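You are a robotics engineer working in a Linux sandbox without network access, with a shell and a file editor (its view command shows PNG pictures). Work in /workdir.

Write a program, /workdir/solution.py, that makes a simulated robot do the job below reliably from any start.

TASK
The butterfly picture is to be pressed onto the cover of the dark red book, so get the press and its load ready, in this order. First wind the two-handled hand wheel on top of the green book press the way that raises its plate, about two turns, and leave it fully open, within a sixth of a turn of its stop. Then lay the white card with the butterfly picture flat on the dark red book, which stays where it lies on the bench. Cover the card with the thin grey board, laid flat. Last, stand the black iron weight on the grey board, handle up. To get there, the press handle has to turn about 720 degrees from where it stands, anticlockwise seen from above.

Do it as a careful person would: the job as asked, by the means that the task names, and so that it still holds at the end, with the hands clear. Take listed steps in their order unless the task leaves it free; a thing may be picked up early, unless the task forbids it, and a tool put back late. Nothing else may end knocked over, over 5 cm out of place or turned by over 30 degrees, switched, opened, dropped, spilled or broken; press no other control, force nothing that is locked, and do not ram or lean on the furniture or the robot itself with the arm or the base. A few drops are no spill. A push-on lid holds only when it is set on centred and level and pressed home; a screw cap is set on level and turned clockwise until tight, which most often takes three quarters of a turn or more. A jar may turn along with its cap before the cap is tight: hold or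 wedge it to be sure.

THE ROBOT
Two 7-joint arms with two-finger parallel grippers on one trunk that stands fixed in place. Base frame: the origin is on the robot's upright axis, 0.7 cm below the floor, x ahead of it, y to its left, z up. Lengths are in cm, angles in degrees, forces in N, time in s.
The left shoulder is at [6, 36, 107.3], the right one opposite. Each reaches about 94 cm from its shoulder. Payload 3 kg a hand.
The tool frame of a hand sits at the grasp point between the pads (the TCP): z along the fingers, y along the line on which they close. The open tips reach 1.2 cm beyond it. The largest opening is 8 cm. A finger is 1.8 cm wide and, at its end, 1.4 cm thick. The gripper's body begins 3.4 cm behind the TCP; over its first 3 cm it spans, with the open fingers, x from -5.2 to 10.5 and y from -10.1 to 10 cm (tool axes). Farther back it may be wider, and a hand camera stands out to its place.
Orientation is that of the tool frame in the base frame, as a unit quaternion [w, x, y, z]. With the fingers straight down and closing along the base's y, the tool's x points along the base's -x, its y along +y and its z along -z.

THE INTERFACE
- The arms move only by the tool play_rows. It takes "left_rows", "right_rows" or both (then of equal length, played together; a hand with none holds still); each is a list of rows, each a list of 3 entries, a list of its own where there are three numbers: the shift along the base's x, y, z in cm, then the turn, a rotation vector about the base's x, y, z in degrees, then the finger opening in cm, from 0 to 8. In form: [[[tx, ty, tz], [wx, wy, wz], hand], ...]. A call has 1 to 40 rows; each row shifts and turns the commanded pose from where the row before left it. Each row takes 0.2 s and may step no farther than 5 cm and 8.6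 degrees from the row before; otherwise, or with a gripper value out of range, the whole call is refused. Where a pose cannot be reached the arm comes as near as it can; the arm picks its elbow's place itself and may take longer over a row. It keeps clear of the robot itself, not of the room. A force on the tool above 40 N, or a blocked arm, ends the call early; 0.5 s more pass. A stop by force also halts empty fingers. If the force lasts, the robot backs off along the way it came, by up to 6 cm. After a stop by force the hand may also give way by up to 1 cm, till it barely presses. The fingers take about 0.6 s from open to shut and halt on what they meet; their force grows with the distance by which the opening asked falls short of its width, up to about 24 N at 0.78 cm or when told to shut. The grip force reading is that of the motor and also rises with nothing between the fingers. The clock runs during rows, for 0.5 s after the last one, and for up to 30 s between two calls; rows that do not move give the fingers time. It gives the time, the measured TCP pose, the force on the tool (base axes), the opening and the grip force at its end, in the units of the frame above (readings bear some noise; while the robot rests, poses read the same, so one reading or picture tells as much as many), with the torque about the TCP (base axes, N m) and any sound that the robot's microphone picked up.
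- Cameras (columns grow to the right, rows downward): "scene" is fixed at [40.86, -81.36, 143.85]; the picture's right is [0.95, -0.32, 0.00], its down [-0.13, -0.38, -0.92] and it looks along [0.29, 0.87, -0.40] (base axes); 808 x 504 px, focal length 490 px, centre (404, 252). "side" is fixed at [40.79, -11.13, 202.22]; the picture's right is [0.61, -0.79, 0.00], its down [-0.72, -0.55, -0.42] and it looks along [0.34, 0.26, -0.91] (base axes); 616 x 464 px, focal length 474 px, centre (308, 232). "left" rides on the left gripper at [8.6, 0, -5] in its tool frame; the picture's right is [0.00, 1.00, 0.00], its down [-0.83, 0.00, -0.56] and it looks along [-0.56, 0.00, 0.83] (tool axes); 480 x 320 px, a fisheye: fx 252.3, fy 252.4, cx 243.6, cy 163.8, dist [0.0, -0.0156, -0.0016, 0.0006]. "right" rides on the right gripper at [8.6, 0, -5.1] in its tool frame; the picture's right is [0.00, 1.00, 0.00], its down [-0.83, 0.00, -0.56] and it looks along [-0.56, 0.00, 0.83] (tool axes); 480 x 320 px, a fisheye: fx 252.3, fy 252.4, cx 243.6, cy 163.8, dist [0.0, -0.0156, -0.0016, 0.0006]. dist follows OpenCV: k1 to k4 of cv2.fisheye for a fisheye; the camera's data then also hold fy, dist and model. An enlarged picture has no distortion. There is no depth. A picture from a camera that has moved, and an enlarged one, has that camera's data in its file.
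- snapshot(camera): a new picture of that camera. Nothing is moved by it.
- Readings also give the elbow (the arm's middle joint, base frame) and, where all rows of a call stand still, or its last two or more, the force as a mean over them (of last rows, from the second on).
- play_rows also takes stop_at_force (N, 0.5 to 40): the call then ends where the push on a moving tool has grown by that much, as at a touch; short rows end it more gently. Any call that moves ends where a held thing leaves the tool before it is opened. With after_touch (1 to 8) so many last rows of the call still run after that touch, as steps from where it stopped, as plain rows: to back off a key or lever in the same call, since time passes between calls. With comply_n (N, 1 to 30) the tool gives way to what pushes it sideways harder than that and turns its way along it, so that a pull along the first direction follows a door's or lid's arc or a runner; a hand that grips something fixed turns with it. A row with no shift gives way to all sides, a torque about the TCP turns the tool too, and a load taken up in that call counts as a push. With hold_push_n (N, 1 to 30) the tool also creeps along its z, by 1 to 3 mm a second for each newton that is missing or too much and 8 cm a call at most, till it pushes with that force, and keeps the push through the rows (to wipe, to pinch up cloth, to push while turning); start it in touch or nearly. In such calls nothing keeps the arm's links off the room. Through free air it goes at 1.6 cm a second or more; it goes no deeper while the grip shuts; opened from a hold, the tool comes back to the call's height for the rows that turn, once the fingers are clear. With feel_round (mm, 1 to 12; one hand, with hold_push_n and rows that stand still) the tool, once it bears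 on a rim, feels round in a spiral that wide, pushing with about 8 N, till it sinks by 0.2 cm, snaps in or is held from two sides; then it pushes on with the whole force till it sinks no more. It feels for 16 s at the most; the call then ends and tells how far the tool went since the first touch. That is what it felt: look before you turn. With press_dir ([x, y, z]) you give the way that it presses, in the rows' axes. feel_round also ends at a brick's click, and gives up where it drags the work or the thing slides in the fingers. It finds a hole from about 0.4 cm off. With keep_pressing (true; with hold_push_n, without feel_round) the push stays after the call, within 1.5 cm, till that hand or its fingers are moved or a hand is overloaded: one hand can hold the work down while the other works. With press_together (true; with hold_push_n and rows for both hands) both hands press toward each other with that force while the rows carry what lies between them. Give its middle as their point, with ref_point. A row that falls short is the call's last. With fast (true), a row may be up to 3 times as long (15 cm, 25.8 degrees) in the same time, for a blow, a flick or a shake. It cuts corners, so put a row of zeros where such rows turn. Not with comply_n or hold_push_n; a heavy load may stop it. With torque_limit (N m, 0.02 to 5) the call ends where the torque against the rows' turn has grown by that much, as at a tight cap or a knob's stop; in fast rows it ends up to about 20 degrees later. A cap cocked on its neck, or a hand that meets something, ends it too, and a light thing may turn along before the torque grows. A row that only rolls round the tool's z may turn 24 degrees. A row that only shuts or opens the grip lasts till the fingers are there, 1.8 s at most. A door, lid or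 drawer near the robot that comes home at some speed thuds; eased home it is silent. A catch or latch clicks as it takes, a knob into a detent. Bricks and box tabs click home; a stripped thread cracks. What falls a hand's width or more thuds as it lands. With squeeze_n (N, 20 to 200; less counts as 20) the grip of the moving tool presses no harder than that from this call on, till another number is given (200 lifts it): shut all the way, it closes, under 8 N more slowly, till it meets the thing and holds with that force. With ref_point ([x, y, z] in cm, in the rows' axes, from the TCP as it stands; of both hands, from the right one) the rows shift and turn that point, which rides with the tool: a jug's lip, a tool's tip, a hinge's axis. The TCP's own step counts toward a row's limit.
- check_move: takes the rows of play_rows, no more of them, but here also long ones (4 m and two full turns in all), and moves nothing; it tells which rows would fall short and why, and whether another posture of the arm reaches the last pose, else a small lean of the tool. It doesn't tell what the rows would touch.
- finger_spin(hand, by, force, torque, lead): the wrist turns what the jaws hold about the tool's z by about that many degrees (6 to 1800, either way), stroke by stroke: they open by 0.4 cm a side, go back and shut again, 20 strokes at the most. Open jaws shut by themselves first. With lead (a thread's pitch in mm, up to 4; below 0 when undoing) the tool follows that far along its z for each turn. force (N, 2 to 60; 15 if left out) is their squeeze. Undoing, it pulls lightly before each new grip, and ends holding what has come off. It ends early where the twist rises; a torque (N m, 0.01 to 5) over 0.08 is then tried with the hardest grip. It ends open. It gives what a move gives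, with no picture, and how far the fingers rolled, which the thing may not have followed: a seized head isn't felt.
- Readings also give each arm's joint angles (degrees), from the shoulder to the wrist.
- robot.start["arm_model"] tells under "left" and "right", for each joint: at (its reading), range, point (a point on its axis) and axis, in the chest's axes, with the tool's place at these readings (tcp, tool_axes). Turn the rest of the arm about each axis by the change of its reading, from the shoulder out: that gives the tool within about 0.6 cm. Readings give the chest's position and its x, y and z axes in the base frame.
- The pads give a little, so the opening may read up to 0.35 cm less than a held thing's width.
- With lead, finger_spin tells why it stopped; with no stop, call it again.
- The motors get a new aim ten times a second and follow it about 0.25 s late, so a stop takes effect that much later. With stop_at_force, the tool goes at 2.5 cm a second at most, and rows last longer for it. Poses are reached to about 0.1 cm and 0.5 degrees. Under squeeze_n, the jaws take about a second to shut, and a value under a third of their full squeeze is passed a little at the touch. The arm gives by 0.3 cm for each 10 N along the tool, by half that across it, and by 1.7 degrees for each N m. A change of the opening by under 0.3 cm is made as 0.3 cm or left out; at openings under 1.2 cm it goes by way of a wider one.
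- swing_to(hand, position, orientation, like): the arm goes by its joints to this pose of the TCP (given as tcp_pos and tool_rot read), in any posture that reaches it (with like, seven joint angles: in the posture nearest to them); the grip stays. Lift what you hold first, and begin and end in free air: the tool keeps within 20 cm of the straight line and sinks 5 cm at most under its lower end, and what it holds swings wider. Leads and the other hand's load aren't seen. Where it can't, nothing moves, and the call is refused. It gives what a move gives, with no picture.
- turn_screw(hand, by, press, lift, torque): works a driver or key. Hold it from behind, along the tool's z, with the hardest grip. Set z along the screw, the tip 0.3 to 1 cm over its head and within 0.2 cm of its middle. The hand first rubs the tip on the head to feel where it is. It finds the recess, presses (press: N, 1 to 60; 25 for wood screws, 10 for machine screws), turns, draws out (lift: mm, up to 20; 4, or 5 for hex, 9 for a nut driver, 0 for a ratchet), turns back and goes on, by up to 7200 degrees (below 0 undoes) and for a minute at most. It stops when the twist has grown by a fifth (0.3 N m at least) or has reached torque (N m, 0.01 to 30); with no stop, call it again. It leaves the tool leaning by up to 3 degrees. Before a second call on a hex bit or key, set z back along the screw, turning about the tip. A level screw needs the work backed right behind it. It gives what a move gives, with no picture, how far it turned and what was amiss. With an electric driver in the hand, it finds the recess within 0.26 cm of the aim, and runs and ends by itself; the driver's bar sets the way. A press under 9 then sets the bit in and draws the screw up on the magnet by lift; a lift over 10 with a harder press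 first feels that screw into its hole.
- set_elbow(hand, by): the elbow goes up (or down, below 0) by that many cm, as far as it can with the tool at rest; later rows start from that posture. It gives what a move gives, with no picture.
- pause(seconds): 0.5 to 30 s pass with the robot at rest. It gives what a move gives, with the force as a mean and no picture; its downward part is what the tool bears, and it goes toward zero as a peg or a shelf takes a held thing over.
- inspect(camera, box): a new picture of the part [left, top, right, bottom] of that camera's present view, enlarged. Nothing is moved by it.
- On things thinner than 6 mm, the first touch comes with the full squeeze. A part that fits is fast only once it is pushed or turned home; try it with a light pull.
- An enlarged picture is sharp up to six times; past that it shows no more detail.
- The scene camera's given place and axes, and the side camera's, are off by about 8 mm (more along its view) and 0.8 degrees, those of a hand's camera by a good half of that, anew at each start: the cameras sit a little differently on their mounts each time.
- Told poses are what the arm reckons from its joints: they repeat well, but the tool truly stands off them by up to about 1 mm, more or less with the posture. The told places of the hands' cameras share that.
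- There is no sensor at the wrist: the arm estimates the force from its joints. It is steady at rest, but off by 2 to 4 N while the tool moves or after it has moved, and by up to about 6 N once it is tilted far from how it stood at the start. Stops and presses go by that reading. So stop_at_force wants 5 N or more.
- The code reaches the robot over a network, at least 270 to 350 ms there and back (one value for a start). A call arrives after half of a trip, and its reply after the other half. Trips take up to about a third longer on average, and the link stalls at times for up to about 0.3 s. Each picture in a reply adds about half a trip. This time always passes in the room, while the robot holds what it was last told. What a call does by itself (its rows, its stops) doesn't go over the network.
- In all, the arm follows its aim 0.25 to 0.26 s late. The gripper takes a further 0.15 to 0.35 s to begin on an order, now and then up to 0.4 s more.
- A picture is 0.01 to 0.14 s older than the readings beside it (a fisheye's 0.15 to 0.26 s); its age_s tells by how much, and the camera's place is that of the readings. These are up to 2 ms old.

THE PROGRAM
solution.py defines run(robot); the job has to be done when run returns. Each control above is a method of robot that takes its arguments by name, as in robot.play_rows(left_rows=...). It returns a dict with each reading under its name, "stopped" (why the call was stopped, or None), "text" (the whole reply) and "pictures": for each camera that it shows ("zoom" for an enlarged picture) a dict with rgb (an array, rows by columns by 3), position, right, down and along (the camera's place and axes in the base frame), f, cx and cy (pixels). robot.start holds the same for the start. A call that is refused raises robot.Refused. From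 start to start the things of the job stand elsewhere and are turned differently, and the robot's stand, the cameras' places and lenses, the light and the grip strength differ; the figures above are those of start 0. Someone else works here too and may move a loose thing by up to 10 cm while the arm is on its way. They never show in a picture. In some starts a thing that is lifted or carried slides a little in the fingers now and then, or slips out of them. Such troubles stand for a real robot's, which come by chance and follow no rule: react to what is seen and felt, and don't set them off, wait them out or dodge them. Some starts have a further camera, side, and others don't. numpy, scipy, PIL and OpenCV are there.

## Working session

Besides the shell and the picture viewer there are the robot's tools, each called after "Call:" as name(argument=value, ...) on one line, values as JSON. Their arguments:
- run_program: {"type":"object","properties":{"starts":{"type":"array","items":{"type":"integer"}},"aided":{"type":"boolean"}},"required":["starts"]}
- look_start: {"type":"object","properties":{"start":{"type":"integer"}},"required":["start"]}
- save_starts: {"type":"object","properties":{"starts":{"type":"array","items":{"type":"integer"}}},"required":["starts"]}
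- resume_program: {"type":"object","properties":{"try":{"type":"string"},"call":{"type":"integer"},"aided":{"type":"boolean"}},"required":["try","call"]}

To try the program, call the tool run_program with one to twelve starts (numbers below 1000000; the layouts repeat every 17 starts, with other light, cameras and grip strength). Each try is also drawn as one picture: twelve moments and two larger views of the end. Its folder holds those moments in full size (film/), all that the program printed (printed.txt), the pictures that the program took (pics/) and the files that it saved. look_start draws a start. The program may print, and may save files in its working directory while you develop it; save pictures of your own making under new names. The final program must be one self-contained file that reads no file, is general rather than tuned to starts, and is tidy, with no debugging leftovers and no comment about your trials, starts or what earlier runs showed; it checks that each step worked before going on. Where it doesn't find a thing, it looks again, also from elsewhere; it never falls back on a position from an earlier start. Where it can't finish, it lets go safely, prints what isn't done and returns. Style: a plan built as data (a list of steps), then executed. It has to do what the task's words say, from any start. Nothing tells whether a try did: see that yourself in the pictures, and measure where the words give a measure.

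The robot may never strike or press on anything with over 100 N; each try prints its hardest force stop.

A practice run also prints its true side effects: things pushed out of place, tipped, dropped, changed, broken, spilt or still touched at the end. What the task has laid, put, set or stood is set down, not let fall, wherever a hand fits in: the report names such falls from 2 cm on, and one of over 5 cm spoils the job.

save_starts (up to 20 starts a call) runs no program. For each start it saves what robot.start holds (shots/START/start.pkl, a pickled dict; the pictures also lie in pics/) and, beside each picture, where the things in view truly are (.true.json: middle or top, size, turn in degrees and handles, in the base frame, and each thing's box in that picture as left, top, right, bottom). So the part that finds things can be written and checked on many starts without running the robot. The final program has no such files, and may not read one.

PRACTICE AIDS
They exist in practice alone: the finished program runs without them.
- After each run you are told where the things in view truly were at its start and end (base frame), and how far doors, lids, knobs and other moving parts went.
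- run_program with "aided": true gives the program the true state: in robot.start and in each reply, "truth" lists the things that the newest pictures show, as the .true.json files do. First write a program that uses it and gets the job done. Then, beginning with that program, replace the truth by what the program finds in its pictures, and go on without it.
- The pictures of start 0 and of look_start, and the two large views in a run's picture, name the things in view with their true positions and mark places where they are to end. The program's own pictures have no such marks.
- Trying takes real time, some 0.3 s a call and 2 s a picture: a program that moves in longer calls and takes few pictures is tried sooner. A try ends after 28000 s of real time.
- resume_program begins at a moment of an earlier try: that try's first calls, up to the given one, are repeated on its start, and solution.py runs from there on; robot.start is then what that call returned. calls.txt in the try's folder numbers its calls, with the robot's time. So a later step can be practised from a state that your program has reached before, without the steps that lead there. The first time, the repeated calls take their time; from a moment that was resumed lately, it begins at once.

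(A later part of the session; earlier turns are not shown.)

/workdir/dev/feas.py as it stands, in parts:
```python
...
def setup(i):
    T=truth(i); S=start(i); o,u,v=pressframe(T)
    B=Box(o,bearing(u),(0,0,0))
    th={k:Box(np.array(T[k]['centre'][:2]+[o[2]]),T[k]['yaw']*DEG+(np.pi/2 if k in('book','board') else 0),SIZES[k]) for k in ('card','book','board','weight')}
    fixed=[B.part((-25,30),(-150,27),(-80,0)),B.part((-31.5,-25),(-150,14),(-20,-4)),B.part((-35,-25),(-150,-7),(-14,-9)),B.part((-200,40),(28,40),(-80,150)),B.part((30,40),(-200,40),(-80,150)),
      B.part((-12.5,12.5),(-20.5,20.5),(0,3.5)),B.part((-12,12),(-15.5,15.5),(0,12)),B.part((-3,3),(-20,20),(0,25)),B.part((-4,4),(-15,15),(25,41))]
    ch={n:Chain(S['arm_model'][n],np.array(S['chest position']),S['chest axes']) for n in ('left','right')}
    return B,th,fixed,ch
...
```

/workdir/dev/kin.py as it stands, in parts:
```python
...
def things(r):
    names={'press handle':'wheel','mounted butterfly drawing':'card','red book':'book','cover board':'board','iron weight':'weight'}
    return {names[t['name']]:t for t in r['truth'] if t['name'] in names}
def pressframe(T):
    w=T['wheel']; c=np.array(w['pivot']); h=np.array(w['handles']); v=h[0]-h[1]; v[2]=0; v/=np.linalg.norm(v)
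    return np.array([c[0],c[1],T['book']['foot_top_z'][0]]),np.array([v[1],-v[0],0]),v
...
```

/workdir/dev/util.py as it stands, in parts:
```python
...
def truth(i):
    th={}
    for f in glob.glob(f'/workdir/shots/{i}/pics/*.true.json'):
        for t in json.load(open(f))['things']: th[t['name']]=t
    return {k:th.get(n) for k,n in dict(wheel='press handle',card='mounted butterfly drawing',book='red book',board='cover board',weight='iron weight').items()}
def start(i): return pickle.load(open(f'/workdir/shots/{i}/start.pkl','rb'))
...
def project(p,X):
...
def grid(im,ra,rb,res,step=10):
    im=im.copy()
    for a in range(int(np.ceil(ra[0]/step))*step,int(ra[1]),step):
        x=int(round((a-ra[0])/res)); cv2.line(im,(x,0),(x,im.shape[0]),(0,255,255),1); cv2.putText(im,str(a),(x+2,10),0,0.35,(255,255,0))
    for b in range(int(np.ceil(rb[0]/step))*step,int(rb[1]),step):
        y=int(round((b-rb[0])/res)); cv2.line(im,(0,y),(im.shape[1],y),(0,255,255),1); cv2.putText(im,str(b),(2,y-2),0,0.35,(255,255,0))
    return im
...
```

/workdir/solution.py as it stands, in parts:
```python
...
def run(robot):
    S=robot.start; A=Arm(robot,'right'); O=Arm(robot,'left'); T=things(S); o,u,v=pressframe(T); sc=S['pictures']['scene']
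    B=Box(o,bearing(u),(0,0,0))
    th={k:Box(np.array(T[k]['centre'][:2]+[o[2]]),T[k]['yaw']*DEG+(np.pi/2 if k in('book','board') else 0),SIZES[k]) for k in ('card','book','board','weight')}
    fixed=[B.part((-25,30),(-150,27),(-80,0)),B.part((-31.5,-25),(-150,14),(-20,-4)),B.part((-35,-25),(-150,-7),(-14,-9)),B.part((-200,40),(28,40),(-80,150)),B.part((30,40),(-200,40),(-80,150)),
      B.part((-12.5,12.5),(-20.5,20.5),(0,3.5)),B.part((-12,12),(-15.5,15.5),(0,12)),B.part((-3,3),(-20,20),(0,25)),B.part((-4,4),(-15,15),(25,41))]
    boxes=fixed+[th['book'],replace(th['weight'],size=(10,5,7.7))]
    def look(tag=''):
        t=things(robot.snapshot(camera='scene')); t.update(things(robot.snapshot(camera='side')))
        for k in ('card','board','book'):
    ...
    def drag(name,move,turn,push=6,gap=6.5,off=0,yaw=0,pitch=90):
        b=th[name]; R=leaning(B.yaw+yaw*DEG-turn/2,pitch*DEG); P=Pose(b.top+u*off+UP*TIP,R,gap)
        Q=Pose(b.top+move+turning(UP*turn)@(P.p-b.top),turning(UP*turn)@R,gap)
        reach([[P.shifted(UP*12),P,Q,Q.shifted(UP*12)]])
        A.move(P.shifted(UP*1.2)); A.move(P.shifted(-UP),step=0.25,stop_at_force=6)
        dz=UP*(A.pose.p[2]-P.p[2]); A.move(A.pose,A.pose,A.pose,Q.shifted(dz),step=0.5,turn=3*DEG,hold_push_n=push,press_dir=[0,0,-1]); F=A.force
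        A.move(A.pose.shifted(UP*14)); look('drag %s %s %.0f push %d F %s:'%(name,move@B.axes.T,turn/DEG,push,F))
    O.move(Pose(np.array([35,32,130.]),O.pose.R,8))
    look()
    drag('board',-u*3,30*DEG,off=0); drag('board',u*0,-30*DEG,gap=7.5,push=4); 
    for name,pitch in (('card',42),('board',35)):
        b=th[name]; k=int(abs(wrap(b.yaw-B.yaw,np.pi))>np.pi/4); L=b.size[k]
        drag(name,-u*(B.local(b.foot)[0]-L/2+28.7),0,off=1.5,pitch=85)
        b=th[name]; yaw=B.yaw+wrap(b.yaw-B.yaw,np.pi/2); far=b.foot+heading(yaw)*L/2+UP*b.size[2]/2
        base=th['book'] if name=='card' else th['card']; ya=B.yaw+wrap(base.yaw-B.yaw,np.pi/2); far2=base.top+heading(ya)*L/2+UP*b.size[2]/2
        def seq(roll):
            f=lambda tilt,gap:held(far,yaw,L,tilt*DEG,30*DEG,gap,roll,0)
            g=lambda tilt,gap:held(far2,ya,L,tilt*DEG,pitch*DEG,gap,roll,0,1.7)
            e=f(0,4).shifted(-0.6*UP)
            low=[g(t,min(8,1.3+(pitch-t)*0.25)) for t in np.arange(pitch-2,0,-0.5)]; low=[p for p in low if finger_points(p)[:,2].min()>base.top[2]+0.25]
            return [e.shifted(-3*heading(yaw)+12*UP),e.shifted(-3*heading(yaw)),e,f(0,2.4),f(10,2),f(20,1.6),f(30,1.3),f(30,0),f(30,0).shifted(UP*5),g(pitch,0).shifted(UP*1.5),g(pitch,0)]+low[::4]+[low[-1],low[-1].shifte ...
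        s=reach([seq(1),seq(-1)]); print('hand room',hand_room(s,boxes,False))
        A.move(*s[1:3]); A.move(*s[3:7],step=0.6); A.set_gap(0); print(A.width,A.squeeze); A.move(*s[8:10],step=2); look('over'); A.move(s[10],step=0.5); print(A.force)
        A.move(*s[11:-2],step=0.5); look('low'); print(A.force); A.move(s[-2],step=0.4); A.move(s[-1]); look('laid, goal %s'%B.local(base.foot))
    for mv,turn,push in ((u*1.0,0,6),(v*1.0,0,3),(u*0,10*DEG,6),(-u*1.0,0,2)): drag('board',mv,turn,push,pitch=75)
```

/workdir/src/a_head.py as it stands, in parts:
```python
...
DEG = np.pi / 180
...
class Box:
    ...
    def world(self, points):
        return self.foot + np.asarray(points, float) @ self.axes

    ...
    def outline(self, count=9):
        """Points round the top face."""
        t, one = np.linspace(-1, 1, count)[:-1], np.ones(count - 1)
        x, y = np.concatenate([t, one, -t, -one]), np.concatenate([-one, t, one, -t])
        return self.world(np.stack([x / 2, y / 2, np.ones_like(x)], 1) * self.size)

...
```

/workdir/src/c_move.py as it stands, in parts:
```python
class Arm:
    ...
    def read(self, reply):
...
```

```bash
cd /workdir; sed -i "s/drag('board',-u\*3,30\*DEG,off=0); drag('board',u\*0,-30\*DEG,gap=7.5,push=4); /drag('board',-u*3,45*DEG,off=0,push=10); drag('board',u*0,-wrap(th['board'].yaw-B.yaw,np.pi),gap=6.5,push=10)/; s/((u\*1.0,0,6),(v\*1.0,0,3),(u\*0,10\*DEG,6),(-u\*1.0,0,2))/((u*1.0,0,6),(v*1.0,0,5),(u*0,10*DEG,10),(-u*1.0,0,4))/" solution.py
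```

```text
(no output)
```

Call:
run_program(starts=[3], aided=true)

```text
start 3: the program crashed; ended at 93 s after 57 calls; force stops 0; side effects: none; picture: runs/009_start3/film.png
truly, at the start (base frame, cm): press handle middle [87.1, 13.3, 109.9], turned to 720.0 degrees (shut 0.0, open 2340.0); mounted butterfly drawing middle [67.4, 7.4, 82.7], turned 84.0 degrees; red book middle [76.0, -14.7, 84.3], turned 84.0 degrees; cover board middle [66.5, -35.3, 82.7], turned 86.0 degrees; iron weight middle [82.3, -29.5, 86.4], turned -34.0 degrees
truly, at the end (base frame, cm): press handle middle [87.1, 13.3, 109.9], turned to 720.0 degrees (shut 0.0, open 2340.0); mounted butterfly drawing middle [76.7, -14.5, 86.1], turned 85.0 degrees; red book middle [76.0, -14.7, 84.3], turned 84.0 degrees; cover board middle [60.7, -34.2, 82.7], turned 95.0 degrees; iron weight middle [82.3, -29.5, 86.4], turned -34.0 degrees; endpaper middle [72.6, -55.7, 82.6], its own corners [[85.9, -68.1, 82.6], [88.7, -47.2, 82.6], [59.2, -43.3, 82.6], [56.5, -64.1, 82.6]], 100% lying open; pen pot middle [101.8, -36.6, 87.5], turned 84.0 degrees; right bench drawer middle [70.4, -64.6, 70.1], slid to 3.32 (shut 0.0, open 32.0)
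truly, parts that move: press handle turns from 0 (shut) to 2340 (open) degrees: 720 at the start, 720 to 720 on the way, 720 at the end; right bench drawer slides from 0 (shut) to 320 (open) mm: 33.2 at the start, 33.2 to 33.2 on the way, 33.2 at the end; left bench drawer slides from 0 (shut) to 320 (open) mm: 48.7 at the start, 48.7 to 48.7 on the way, 48.7 at the end; press platen slides from 0 (shut) to 65 (open) mm: 20 at the start, 20 to 20 on the way, 20 at the end
 ('card', array([-18.92,  -8.05,   0.  ]), -90, 0) ('board', array([-15.09, -50.58,   0.  ]), 2, 0)
swing 0.98 dq 44 err 0.6 t 3.5
drag board [-3. -0.  0.] 45 push 10 F [ 0.4 -0.3 11.4]: ('card', array([-18.92,  -8.05,   0.  ]), -90, 0) ('board', array([-17.43, -50.34,   0.  ]), 35, 0)
swing 1.00 dq 7 err 0.6 t 2.5
drag board [0. 0. 0.] -35 push 10 F [ 2.   1.8 11.2]: ('card', array([-18.92,  -8.05,   0.  ]), -90, 0) ('board', array([-17.46, -50.04,   0.  ]), 11, 0)
swing 0.40 dq 49 err 0.9 t 3.8
drag card [-4.53 -0.    0.  ] 0 push 6 F [ 3.5 -0.4  5.4]: ('card', array([-23.24,  -8.13,   0.  ]), 89, 0) ('board', array([-17.46, -50.04,   0.  ]), 11, 0)
swing 0.98 dq 57 err 0.4 t 3.8
hand room 0.2758389786586805
0.15 27.9
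over ('card', array([ -6.56, -28.7 ,   4.6 ]), -88, 42) ('board', array([-17.46, -50.04,   0.  ]), 11, 0)
[-2.4  1.4  2. ]
low ('card', array([ -7.16, -28.77,   3.4 ]), -89, 11) ('board', array([-17.46, -50.04,   0.  ]), 11, 0)
[-1.9  0.6  1. ]
laid, goal [ -7.93 -29.06   0.  ] ('card', array([ -7.25, -28.78,   3.4 ]), -89, 0) ('board', array([-17.46, -50.04,   0.  ]), 11, 0)
swing 0.98 dq 58 err 2.5 t 3.9
drag board [-3.49 -0.    0.  ] 0 push 6 F [3.2 0.  5.3]: ('card', array([ -7.25, -28.78,   3.4 ]), -89, 0) ('board', array([-20.97, -50.13,   0.  ]), 11, 0)
Traceback (most recent call last):
  File "solution.py", line 49, in run
    s=reach([seq(1),seq(-1)]); print('hand room',hand_room(s,boxes,False))
  File "solution.py", line 26, in reach
    A.swing(best[1]); print('swing %.2f'%best[0],'dq %.0f'%(np.abs(best[1]-q0).max()/DEG),'err %.1f'%(np.abs(best[1]-A.q).max()/DEG),'t %.1f'%(robot.pause(seconds=0.5)['t']-t0))
            ~~~~^^^
IndexError: tuple index out of range
```

```bash
cd /workdir; python3 - <<'E'
s=open('solution.py').read()
s=s.replace("S=robot.start; A","import pickle; S=robot.start; S0=pickle.load(open('/workdir/shots/3/start.pkl','rb')); [S.setdefault(k,S0[k]) for k in S0]; S.update({k:v for k,v in robot.pause(seconds=0.5).items() if k.startswith(('left','right'))}); A")
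s=s.replace("T=things(S); o,u,v=pressframe(T); sc=S['pictures']['scene']","from util import truth; T=truth(3); o,u,v=pressframe(T)")
s=s.replace("    drag('board',-u*3","    #").replace("(('card',42),('board',35))","(('board',35),)").replace("        drag(name,-u*","        #")
s=s.replace("def seq(roll):","def seq(roll,sk):").replace("gap,roll,0","gap,roll,sk*DEG").replace("[seq(1),seq(-1)]","[seq(r,k) for r in (1,-1) for k in (-25,25)]")
open('solution.py','w').write(s)
E
```

```text
(no output)
```

Call:
resume_program(try="009_start3", call=57, aided=true)

```text
start 3: the program ran to its end; ended at 177 s after 57 calls; force stops 0; side effects: none; picture: runs/010_start3/film.png
truly, at the start (base frame, cm): press handle middle [87.1, 13.3, 109.9], turned to 720.0 degrees (shut 0.0, open 2340.0); mounted butterfly drawing middle [67.4, 7.4, 82.7], turned 84.0 degrees; red book middle [76.0, -14.7, 84.3], turned 84.0 degrees; cover board middle [66.5, -35.3, 82.7], turned 86.0 degrees; iron weight middle [82.3, -29.5, 86.4], turned -34.0 degrees
truly, at the end (base frame, cm): press handle middle [87.1, 13.3, 109.9], turned to 720.0 degrees (shut 0.0, open 2340.0); mounted butterfly drawing middle [76.7, -14.5, 86.1], turned 85.0 degrees; red book middle [76.0, -14.7, 84.3], turned 84.0 degrees; cover board middle [77.5, -13.4, 86.3], turned 87.0 degrees; iron weight middle [82.3, -29.5, 86.4], turned -34.0 degrees; press platen middle [87.1, 13.3, 90.9], slid to 2.0 (shut 0.0, open 6.5); left bench drawer middle [76.2, 2.6, 70.1], slid to 4.87 (shut 0.0, open 32.0); pen pot middle [101.8, -36.6, 87.5], turned 84.0 degrees
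truly, parts that move: press handle turns from 0 (shut) to 2340 (open) degrees: 720 at the start, 720 to 720 on the way, 720 at the end; right bench drawer slides from 0 (shut) to 320 (open) mm: 33.2 at the start, 33.2 to 33.2 on the way, 33.2 at the end; left bench drawer slides from 0 (shut) to 320 (open) mm: 48.7 at the start, 48.7 to 48.7 on the way, 48.7 at the end; press platen slides from 0 (shut) to 65 (open) mm: 20 at the start, 20 to 20 on the way, 20 at the end
 ('card', array([ -7.25, -28.78,   3.4 ]), -89, 0) ('board', array([-20.97, -50.13,   0.  ]), 11, 0)
swing 0.96 dq 124 err 3.0 t 5.2
hand room 0.3277562794342437
0.19 27.8
over ('card', array([ -7.25, -28.78,   3.4 ]), -89, 0) ('board', array([ -5.59, -28.39,   4.8 ]), 1, 35)
[-1.7  2.1  0.1]
low ('card', array([ -7.25, -28.78,   3.4 ]), -89, 0) ('board', array([ -6.28, -28.47,   3.4 ]), 1, 8)
[-2.4  1.6  0.7]
laid, goal [ -7.25 -28.78   3.4 ] ('card', array([ -7.25, -28.78,   3.4 ]), -89, 0) ('board', array([ -6.38, -28.48,   3.5 ]), 1, 0)
swing 0.98 dq 54 err 0.7 t 3.7
drag board [1. 0. 0.] 0 push 6 F [-0.9 -0.8  4.8]: ('card', array([ -7.25, -28.78,   3.4 ]), -89, 0) ('board', array([ -5.48, -28.48,   3.5 ]), 1, 0)
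swing 1.00 dq 2 err 1.2 t 2.5
drag board [-0.  1.  0.] 0 push 5 F [-1.8 -3.3  4.8]: ('card', array([ -7.25, -28.78,   3.4 ]), -89, 0) ('board', array([ -5.69, -27.5 ,   3.5 ]), 2, 0)
swing 1.00 dq 7 err 2.8 t 2.5
drag board [0. 0. 0.] 10 push 10 F [-3.  -0.6  8.9]: ('card', array([ -7.25, -28.78,   3.4 ]), -89, 0) ('board', array([ -5.59, -27.49,   3.5 ]), 3, 0)
swing 1.00 dq 5 err 1.0 t 2.5
drag board [-1. -0.  0.] 0 push 4 F [ 3.8 -0.6  2.7]: ('card', array([ -7.25, -28.78,   3.4 ]), -89, 0) ('board', array([ -6.58, -27.6 ,   3.5 ]), 3, 0)
```

```bash
cd /workdir/dev; cat > a.py <<'E'
from feas import *
from util import project
import os
import matplotlib; matplotlib.use('Agg'); import matplotlib.pyplot as plt
ids=sorted(map(int,os.listdir('../shots')))
data={}
for i in ids:
    B,th,fixed,ch=setup(i); S=start(i)
    g=lambda a,b:np.array([(x,y,0) for x in np.linspace(-a,a,7) for y in np.linspace(-b,b,7)])
    pts={'wood':B.world(g(4,25)+[24,-15,0]),'press':B.world(g(2,12)+[-8,0,9]),'paper':B.world(g(8,6)+[-7,-70,0]),'floor':B.world(g(3,20)+[-50,-40,-82]),'wall':B.world(g(0,20)+[31,-30,20])}
    for k,b in th.items(): pts[k]=b.world(g(b.size[0]*.35,b.size[1]*.35)+[0,0,b.size[2]])
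    c=th['card']; pts['wing']=pts['card']; pts['card']=replace(c,size=(13,9,0.1)).outline()
    pts['brass']=B.world([(0,s*13.5,z) for s in (-1,1) for z in (32,33,34,35,36)])
    for cam in ('left','right'):
        p=S['pictures'][cam]; col={}
        for k,X in pts.items():
            uv=project(p,X).round().astype(int); ok=(uv[:,0]>=0)&(uv[:,0]<480)&(uv[:,1]>=0)&(uv[:,1]<320)
            if ok.mean()<0.5: continue
            v=np.log(p['rgb'][uv[ok,1],uv[ok,0]]+6.)
            if k=='wing': v=v[np.argsort(v[:,0]-v[:,2])[:6]]
            col[k]=np.median(v,0)
        for k,v in col.items(): data.setdefault(k,[]).append((v,col.get('wood',v*np.nan),col.get('card',v*np.nan)))
fig,ax=plt.subplots(2,2,figsize=(14,11))
for k,d in data.items():
    d=np.array(d)
    for r,v in enumerate((d[:,0],d[:,0]-d[:,2])):
        ax[r,0].plot(v[:,0]-v[:,1],v[:,1]-v[:,2],'.',label=k); ax[r,1].plot(v.mean(1),v[:,0]-v[:,2],'.')
ax[0,0].legend(); [a.grid() for a in ax.flat]; ax[0,0].set_title('raw R-G vs G-B'); ax[0,1].set_title('raw L vs R-B'); ax[1,0].set_title('rel. to card')
plt.tight_layout(); plt.savefig('../pics/m.png',dpi=90)
E
python3 a.py
```

```text
Traceback (most recent call last):
  File "/workdir/dev/a.py", line 4, in <module>
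    import matplotlib; matplotlib.use('Agg'); import matplotlib.pyplot as plt
    ^^^^^^^^^^^^^^^^^
ModuleNotFoundError: No module named 'matplotlib'
```

View /workdir/pics/m.png

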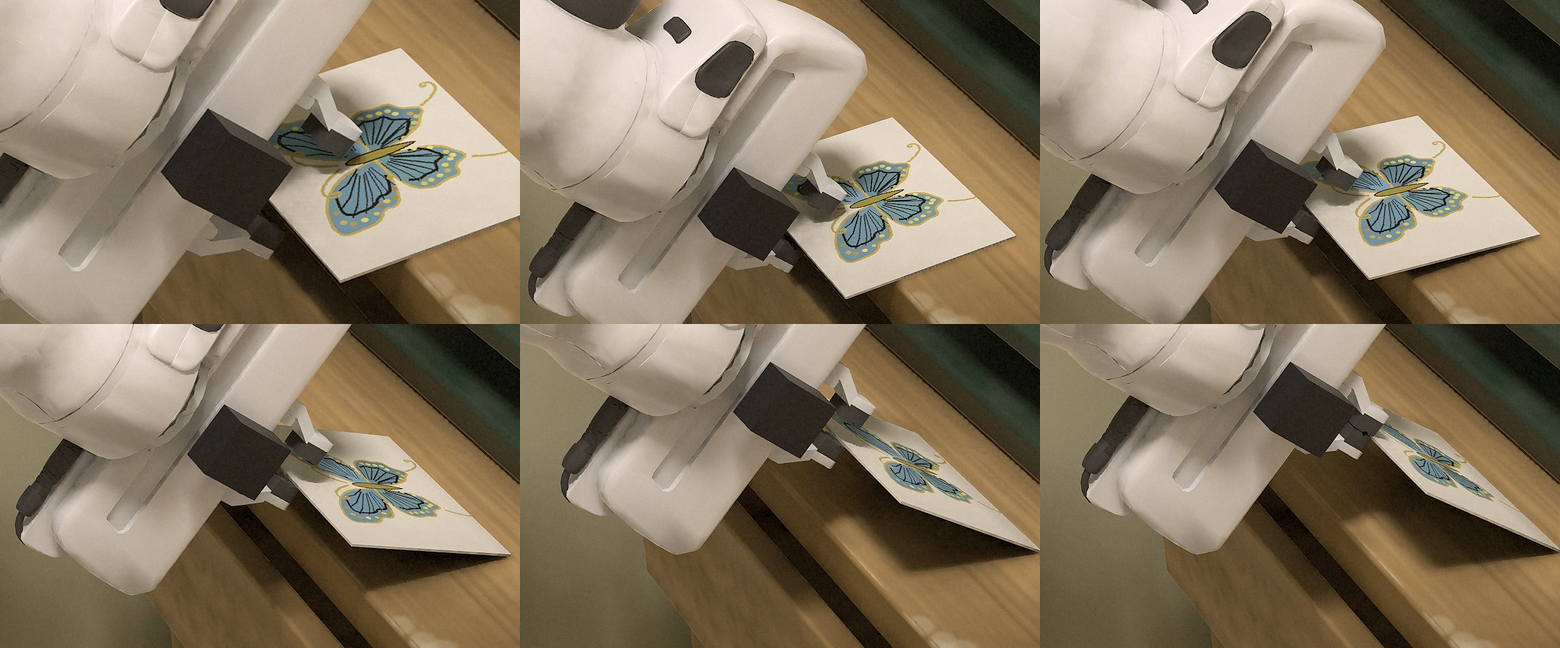

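```bash
cd /workdir; ls; ls src dev; cat src/a_head.py src/b_arm.py src/c_move.py
```

```text
dev
pics
runs
shots
solution.py
src
start0
dev:
__pycache__
a.py
feas.py
kin.py
mont.py
util.py

src:
a_head.py
b_arm.py
c_move.py
"""Open the book press, then stack card, board and weight on the red book.

Lengths are in cm and angles in radians, in the robot's base frame unless noted.
"""
from dataclasses import dataclass, replace
from itertools import product

import cv2
import numpy as np
from scipy.optimize import least_squares, minimize
from scipy.spatial.transform import Rotation

DEG = np.pi / 180
UP = np.array([0.0, 0.0, 1.0])

# Length, width and height of the things; of the weight, its block without the handle.
SIZES = {
    "press": (41.0, 25.0, 3.0),
    "card": (14.8, 10.5, 0.15),
    "board": (15.5, 11.0, 0.25),
    "book": (21.8, 15.6, 3.4),
    "weight": (10.0, 5.0, 3.6),
}
WEIGHT_BAR = 7.1            # the weight's handle, above its foot
WHEEL_RADIUS = 13.5
WHEEL_BAR = 29.5            # the crossbar above the bench, two turns before the stop
WHEEL_LEAD = 1.0            # its rise in one turn
GRIP_TOP = 8.4              # the tops of the brass grips above the crossbar
TIP = 1.2                   # the finger tips beyond the TCP
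FINGER = 1.4                # a finger's thickness at its tip


class Trouble(Exception):
    """An attempt at a step did not work."""


# ---------------------------------------------------------------- geometry

def unit(v):
    v = np.asarray(v, float)
    return v / np.linalg.norm(v, axis=-1, keepdims=True)


def wrap(angle, period=2 * np.pi):
    return (angle + period / 2) % period - period / 2


def heading(yaw):
    return np.stack([np.cos(yaw), np.sin(yaw), 0 * yaw], -1)


def bearing(v):
    return np.arctan2(v[1], v[0])


def slope(yaw, pitch):
    """The direction that runs along yaw and falls by pitch."""
    return heading(yaw) * np.cos(pitch) - UP * np.sin(pitch)


def turning(rotvec):
    return Rotation.from_rotvec(rotvec).as_matrix()


def turn_between(a, b):
    """The rotation vector that takes orientation a to b."""
    return Rotation.from_matrix(b @ np.swapaxes(a, -1, -2)).as_rotvec()


def tool_axes(z, y):
    """The orientation with the fingers along z that closes as nearly along y as it can."""
    z = unit(z)
    y = unit(y - z * (y @ z))
    return np.stack([np.cross(y, z), y, z], 1)


def leaning(yaw, pitch):
    """The orientation that points along yaw, down by pitch, with the fingers side by side."""
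    return tool_axes(slope(yaw, pitch), heading(yaw + np.pi / 2))


@dataclass
class Pose:
    """A place and orientation of the tool, with the finger opening."""
    p: np.ndarray
    R: np.ndarray
    gap: float

    def shifted(self, by):
        return replace(self, p=self.p + by)

    def opened(self, gap):
        return replace(self, gap=gap)


def subdivide(poses, step=3.0, turn=6 * DEG):
    """The poses after the first, with enough in between to keep each step short."""
    out = []
    for a, b in zip(poses, poses[1:]):
        w = turn_between(a.R, b.R)
        n = int(max(np.linalg.norm(b.p - a.p) / step, np.linalg.norm(w) / turn) + 0.999) or 1
        out += [Pose(a.p + (b.p - a.p) * t, turning(w * t) @ a.R, a.gap + (b.gap - a.gap) * t)
                for t in np.arange(1, n + 1) / n]
    return out


@dataclass
class Box:
    """An upright box: the middle of its foot, the direction of its length, and its size."""
    foot: np.ndarray
    yaw: float
    size: tuple

    @property
    def axes(self):
        return np.array([heading(self.yaw), heading(self.yaw + np.pi / 2), UP])

    @property
    def top(self):
        return self.foot + UP * self.size[2]

    def local(self, points):
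        return (points - self.foot) @ self.axes.T

    def world(self, points):
        return self.foot + np.asarray(points, float) @ self.axes

    def distance(self, points):
        """Signed distance of points from the box."""
        half = np.array(self.size) / 2
        d = np.abs(self.local(points) - UP * half[2]) - half
        return np.linalg.norm(np.maximum(d, 0), axis=-1) + np.minimum(d.max(-1), 0)

    def outline(self, count=9):
        """Points round the top face."""
        t, one = np.linspace(-1, 1, count)[:-1], np.ones(count - 1)
        x, y = np.concatenate([t, one, -t, -one]), np.concatenate([-one, t, one, -t])
        return self.world(np.stack([x / 2, y / 2, np.ones_like(x)], 1) * self.size)

    def part(self, xs, ys, zs):
        """The box that spans these ranges in this one's frame."""
        size = tuple(float(np.ptp(r)) for r in (xs, ys, zs))
        return Box(self.world([np.mean(xs), np.mean(ys), min(zs)]), self.yaw, size)


def clearance(points, boxes):
    return np.min([box.distance(points) for box in boxes], axis=0)


# ---------------------------------------------------------------- arms

PALM = np.array(
    [(x, y, -3.4) for x in (-2.0, 2.0) for y in np.linspace(-10.1, 10.1, 17)]
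    + list(product((-3.2, 3.2), np.linspace(-10.3, 10.3, 7), (-6.0, -9.5)))
    + list(product((-5.2,), (-2.2, 2.2), (-5.0, -9.8)))
    + [(x, y, z) for x, z in ((10.6, -5.8), (8.2, -3.8), (7.0, -5.8)) for y in (-1.5, 1.5)])
MOUNT = [Box(np.array([2.0, 0.0, 68.0]), 0.0, (30.0, 100.0, 6.5)),
         Box(np.array([-6.0, 0.0, 74.0]), 0.0, (10.0, 8.0, 110.0))]


def finger_points(pose):
    """Corners of both fingers."""
    h = pose.gap / 2
    shape = [(x, side * (h + y), z) for x in (-0.9, 0.9) for side in (-1, 1)
             for y, z in ((0, TIP), (FINGER, TIP), (2.0, -1.0), (2.7, -3.2))]
    return pose.p + np.array(shape) @ pose.R.T


def palm_points(pose):
    return pose.p + PALM @ pose.R.T


def hand_room(poses, boxes, fingers=True):
    """How near the hand comes to the boxes in any of the poses."""
    parts = (palm_points, finger_points) if fingers else (palm_points,)
    return clearance(np.concatenate([part(pose) for pose in poses for part in parts]), boxes).min()


class Chain:
    """Kinematics of one arm, for many postures at a time."""
    RADII = np.array([6.5] * 5 + [6.0] * 5 + [5.5] * 6 + [5.2, 4.8])

    def __init__(self, model, chest, chest_axes):
        A = np.array(chest_axes, float).T
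        self.home = np.radians(model["at"])
        self.low, self.high = np.radians(model["range"]).T
        self.points = np.array(model["point"]) @ A.T + chest
        self.axes = unit(np.array(model["axis"]) @ A.T)
        self.tcp = A @ model["tcp"] + chest
        self.R = Rotation.from_matrix(A @ np.array(model["tool_axes"]).T).as_matrix()
        self.cross = np.array([np.cross(np.eye(3), axis) for axis in self.axes])
        self.shoulder = self.points[1]

    def forward(self, q):
        """The tool's places and orientations, and the joints' points and axes."""
        d = (q - self.home)[:, :, None, None]
        steps = np.eye(3) + np.sin(d) * self.cross + (1 - np.cos(d)) * (self.cross @ self.cross)
        R, t = np.tile(np.eye(3), (len(q), 1, 1)), np.zeros((len(q), 3))
        points, axes = np.empty((2, len(q), 7, 3))
        for j in range(7):
            points[:, j], axes[:, j] = R @ self.points[j] + t, R @ self.axes[j]
            R = R @ steps[:, j]
            t = points[:, j] - R @ self.points[j]
        return R @ self.tcp + t, R @ self.R, points, axes

    def solve(self, pose, q, rounds):
        """Least joint motion from q toward the pose: postures, misses and Jacobians."""
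        for done in range(rounds + 1):
            p, R, points, axes = self.forward(q)
            error = np.concatenate([(pose.p - p) / 30, turn_between(R, pose.R)], 1)
            rows = np.concatenate([np.cross(axes, p[:, None] - points) / 30, axes], 2)
            miss = 30 * np.linalg.norm(error, axis=1)
            if done == rounds or miss.max() < 0.03:
                return q, miss, rows
            damping = (1e-4 + 5e-5 * miss ** 2)[:, None, None] * np.eye(6)
            for _ in range(2):
                normal = rows.transpose(0, 2, 1) @ rows + damping
                dq = (rows @ np.linalg.solve(normal, error[..., None]))[..., 0]
                stuck = ((q <= self.low) & (dq < 0)) | ((q >= self.high) & (dq > 0))
                if not stuck.any():
                    break
                rows = rows * ~stuck[..., None]
            dq /= np.maximum(1, np.abs(dq).max(1, keepdims=True) / 0.4)
            q = np.clip(q + dq, self.low, self.high)

    def postures(self, pose, count=48):
        """Distinct postures that reach the pose."""
        q = np.random.default_rng(0).uniform(self.low, self.high, (count, 7))
        q[:, :3] = self.home[:3] + 0.5 * q[:, :3]
        q, miss, _ = self.solve(pose, q, 30)
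        q = q[miss < 0.1]
        return q[np.unique(np.round(q / 0.3), axis=0, return_index=True)[1]]

    def spheres(self, q):
        """Middles of the spheres that cover the links, and points on the hand."""
        p, R, points, axes = self.forward(q)
        shoulder, upper, elbow, wrist = (points[:, j] for j in (1, 2, 3, 4))
        back = axes[:, 4] * np.sign(np.sum(axes[:, 4] * (elbow - wrist), 1, keepdims=True))
        middles = ([shoulder + s * axes[:, 1] for s in (-6, 6)]
                   + [shoulder + t * (upper - shoulder) for t in (0.35, 0.65, 0.9)]
                   + [elbow + s * axes[:, 3] for s in (-5.5, 5.5)]
                   + [wrist + d * back for d in (36, 29, 22)]
                   + [wrist + d * back + s * axes[:, 5] for d in (12, 0) for s in (-5, 5)]
                   + [p - d * R[:, :, 2] for d in (24.5, 20, 16, 12.5)])
        return np.stack(middles, 1), p[:, None] + PALM[::4] @ R.transpose(0, 2, 1)

    def room(self, q, boxes, other, with_hand=False):
        """For each posture, the arm's distance from the boxes, itself and the other arm."""
        middles, hand = self.spheres(q)
        points = np.concatenate([middles, hand], 1)
        radii = np.concatenate([self.RADII, np.zeros(hand.shape[1])])
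        count = len(radii) if with_hand else len(self.RADII)
        column = Box(self.shoulder - 34 * UP, 0.0, (15.0, 15.0, 40.0))
        apart = np.linalg.norm(points[:, :, None] - other[0], axis=-1) - other[1]
        folded = np.linalg.norm(points[:, 14:, None] - middles[:, None, :5], axis=-1) - 6.5
        return np.min([(clearance(points[:, :count], boxes) - radii[:count]).min(1),
                       (clearance(points[:, 5:], MOUNT + [column]) - radii[5:]).min(1) - 1,
                       (apart.min(2) - radii).min(1) - 3,
                       (folded.min(2) - radii[14:]).min(1) - 1], axis=0)

    def follow(self, poses, q, boxes, other):
        """Run postures along the poses as the controller does.

        Gives the ease of each (1 at best, 0 or less where it fails) and where it ends.
        """
        q, ease = q.copy(), np.ones(len(q))
        for pose in poses[:1] + subdivide(poses):
            live = np.flatnonzero(ease > 0)
            if not len(live):
                break
            new, miss, rows = self.solve(pose, q[live], 4)
            ease[live] = np.min([
                ease[live], (0.3 - miss) / 0.1,
                np.minimum(new - self.low, self.high - new).min(1) / (15 * DEG),
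                np.linalg.svd(rows, compute_uv=False)[:, -1] / 0.15,
                (40 * DEG - np.abs(new - q[live]).max(1)) / (20 * DEG),
                (self.room(new, boxes, other) - 0.3) / 4], axis=0)
            q[live] = new
        return ease, q


class Arm:
    """One arm of the robot, as last read."""

    def __init__(self, robot, name):
        start = robot.start
        self.robot, self.name, self.gap = robot, name, 8.0
        self.chain = Chain(start["arm_model"][name], np.array(start["chest position"]),
                           start["chest axes"])
        self.read(start)

    def read(self, reply):
        w, x, y, z = reply[f"{self.name}_tool_rot"]
        self.pose = Pose(np.array(reply[f"{self.name}_tcp_pos"], float),
                         Rotation.from_quat([x, y, z, w]).as_matrix(), self.gap)
        self.q = np.radians(reply[f"{self.name}_joint angles"])
        self.width = reply[f"{self.name}_width"]
        self.squeeze = reply[f"{self.name}_gripper_force"]
        self.force = np.array(reply.get(f"{self.name}_mean force",
                                        reply[f"{self.name}_wrist_force"]))

    def bulk(self):
        """Spheres that the other arm has to keep off."""
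        middles, hand = self.chain.spheres(self.q[None])
        return (np.concatenate([middles[0], hand[0]]),
                np.concatenate([Chain.RADII, np.full(len(hand[0]), 3.0)]))

    def move(self, *poses, step=3.5, turn=6 * DEG, **options):
        """Play rows through the poses. True if a touch that was asked for ended them."""
        path = [self.pose] + subdivide([self.pose, *poses], step, turn)
        rows = [[(b.p - a.p).tolist(), np.degrees(turn_between(a.R, b.R)).tolist(),
                 float(np.clip(b.gap, 0, 8))] for a, b in zip(path, path[1:])]
        for first in range(0, len(rows), 40):
            part = rows[first:first + 40]
            reply = self.robot.play_rows(**{f"{self.name}_rows": part}, **options)
            self.gap = part[-1][2]
            self.read(reply)
            if reply["stopped"]:
                if "as was asked" in reply["stopped"]:
                    return True
                raise Trouble(reply["stopped"])
        if np.linalg.norm(self.pose.p - poses[-1].p) > 1.5:
            raise Trouble(f"the {self.name} hand fell short of its aim")
        return False

    def set_gap(self, gap):
        self.gap = self.pose.gap = gap
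        self.move(self.pose, self.pose, self.pose)

    def settle(self):
        """The force on the tool at rest."""
        self.read(self.robot.pause(seconds=0.5))
        return self.force

    def swing(self, q):
        """Go by the joints to a posture."""
        p, R, _, _ = self.chain.forward(q[None])
        x, y, z, w = Rotation.from_matrix(R[0]).as_quat().tolist()
        try:
            reply = self.robot.swing_to(hand=self.name, position=p[0].tolist(),
                                        orientation=[w, x, y, z], like=np.degrees(q).tolist())
        except self.robot.Refused as refusal:
            raise Trouble(f"no swing: {refusal}") from None
        self.read(reply)
        if reply["stopped"]:
            raise Trouble(reply["stopped"])
```

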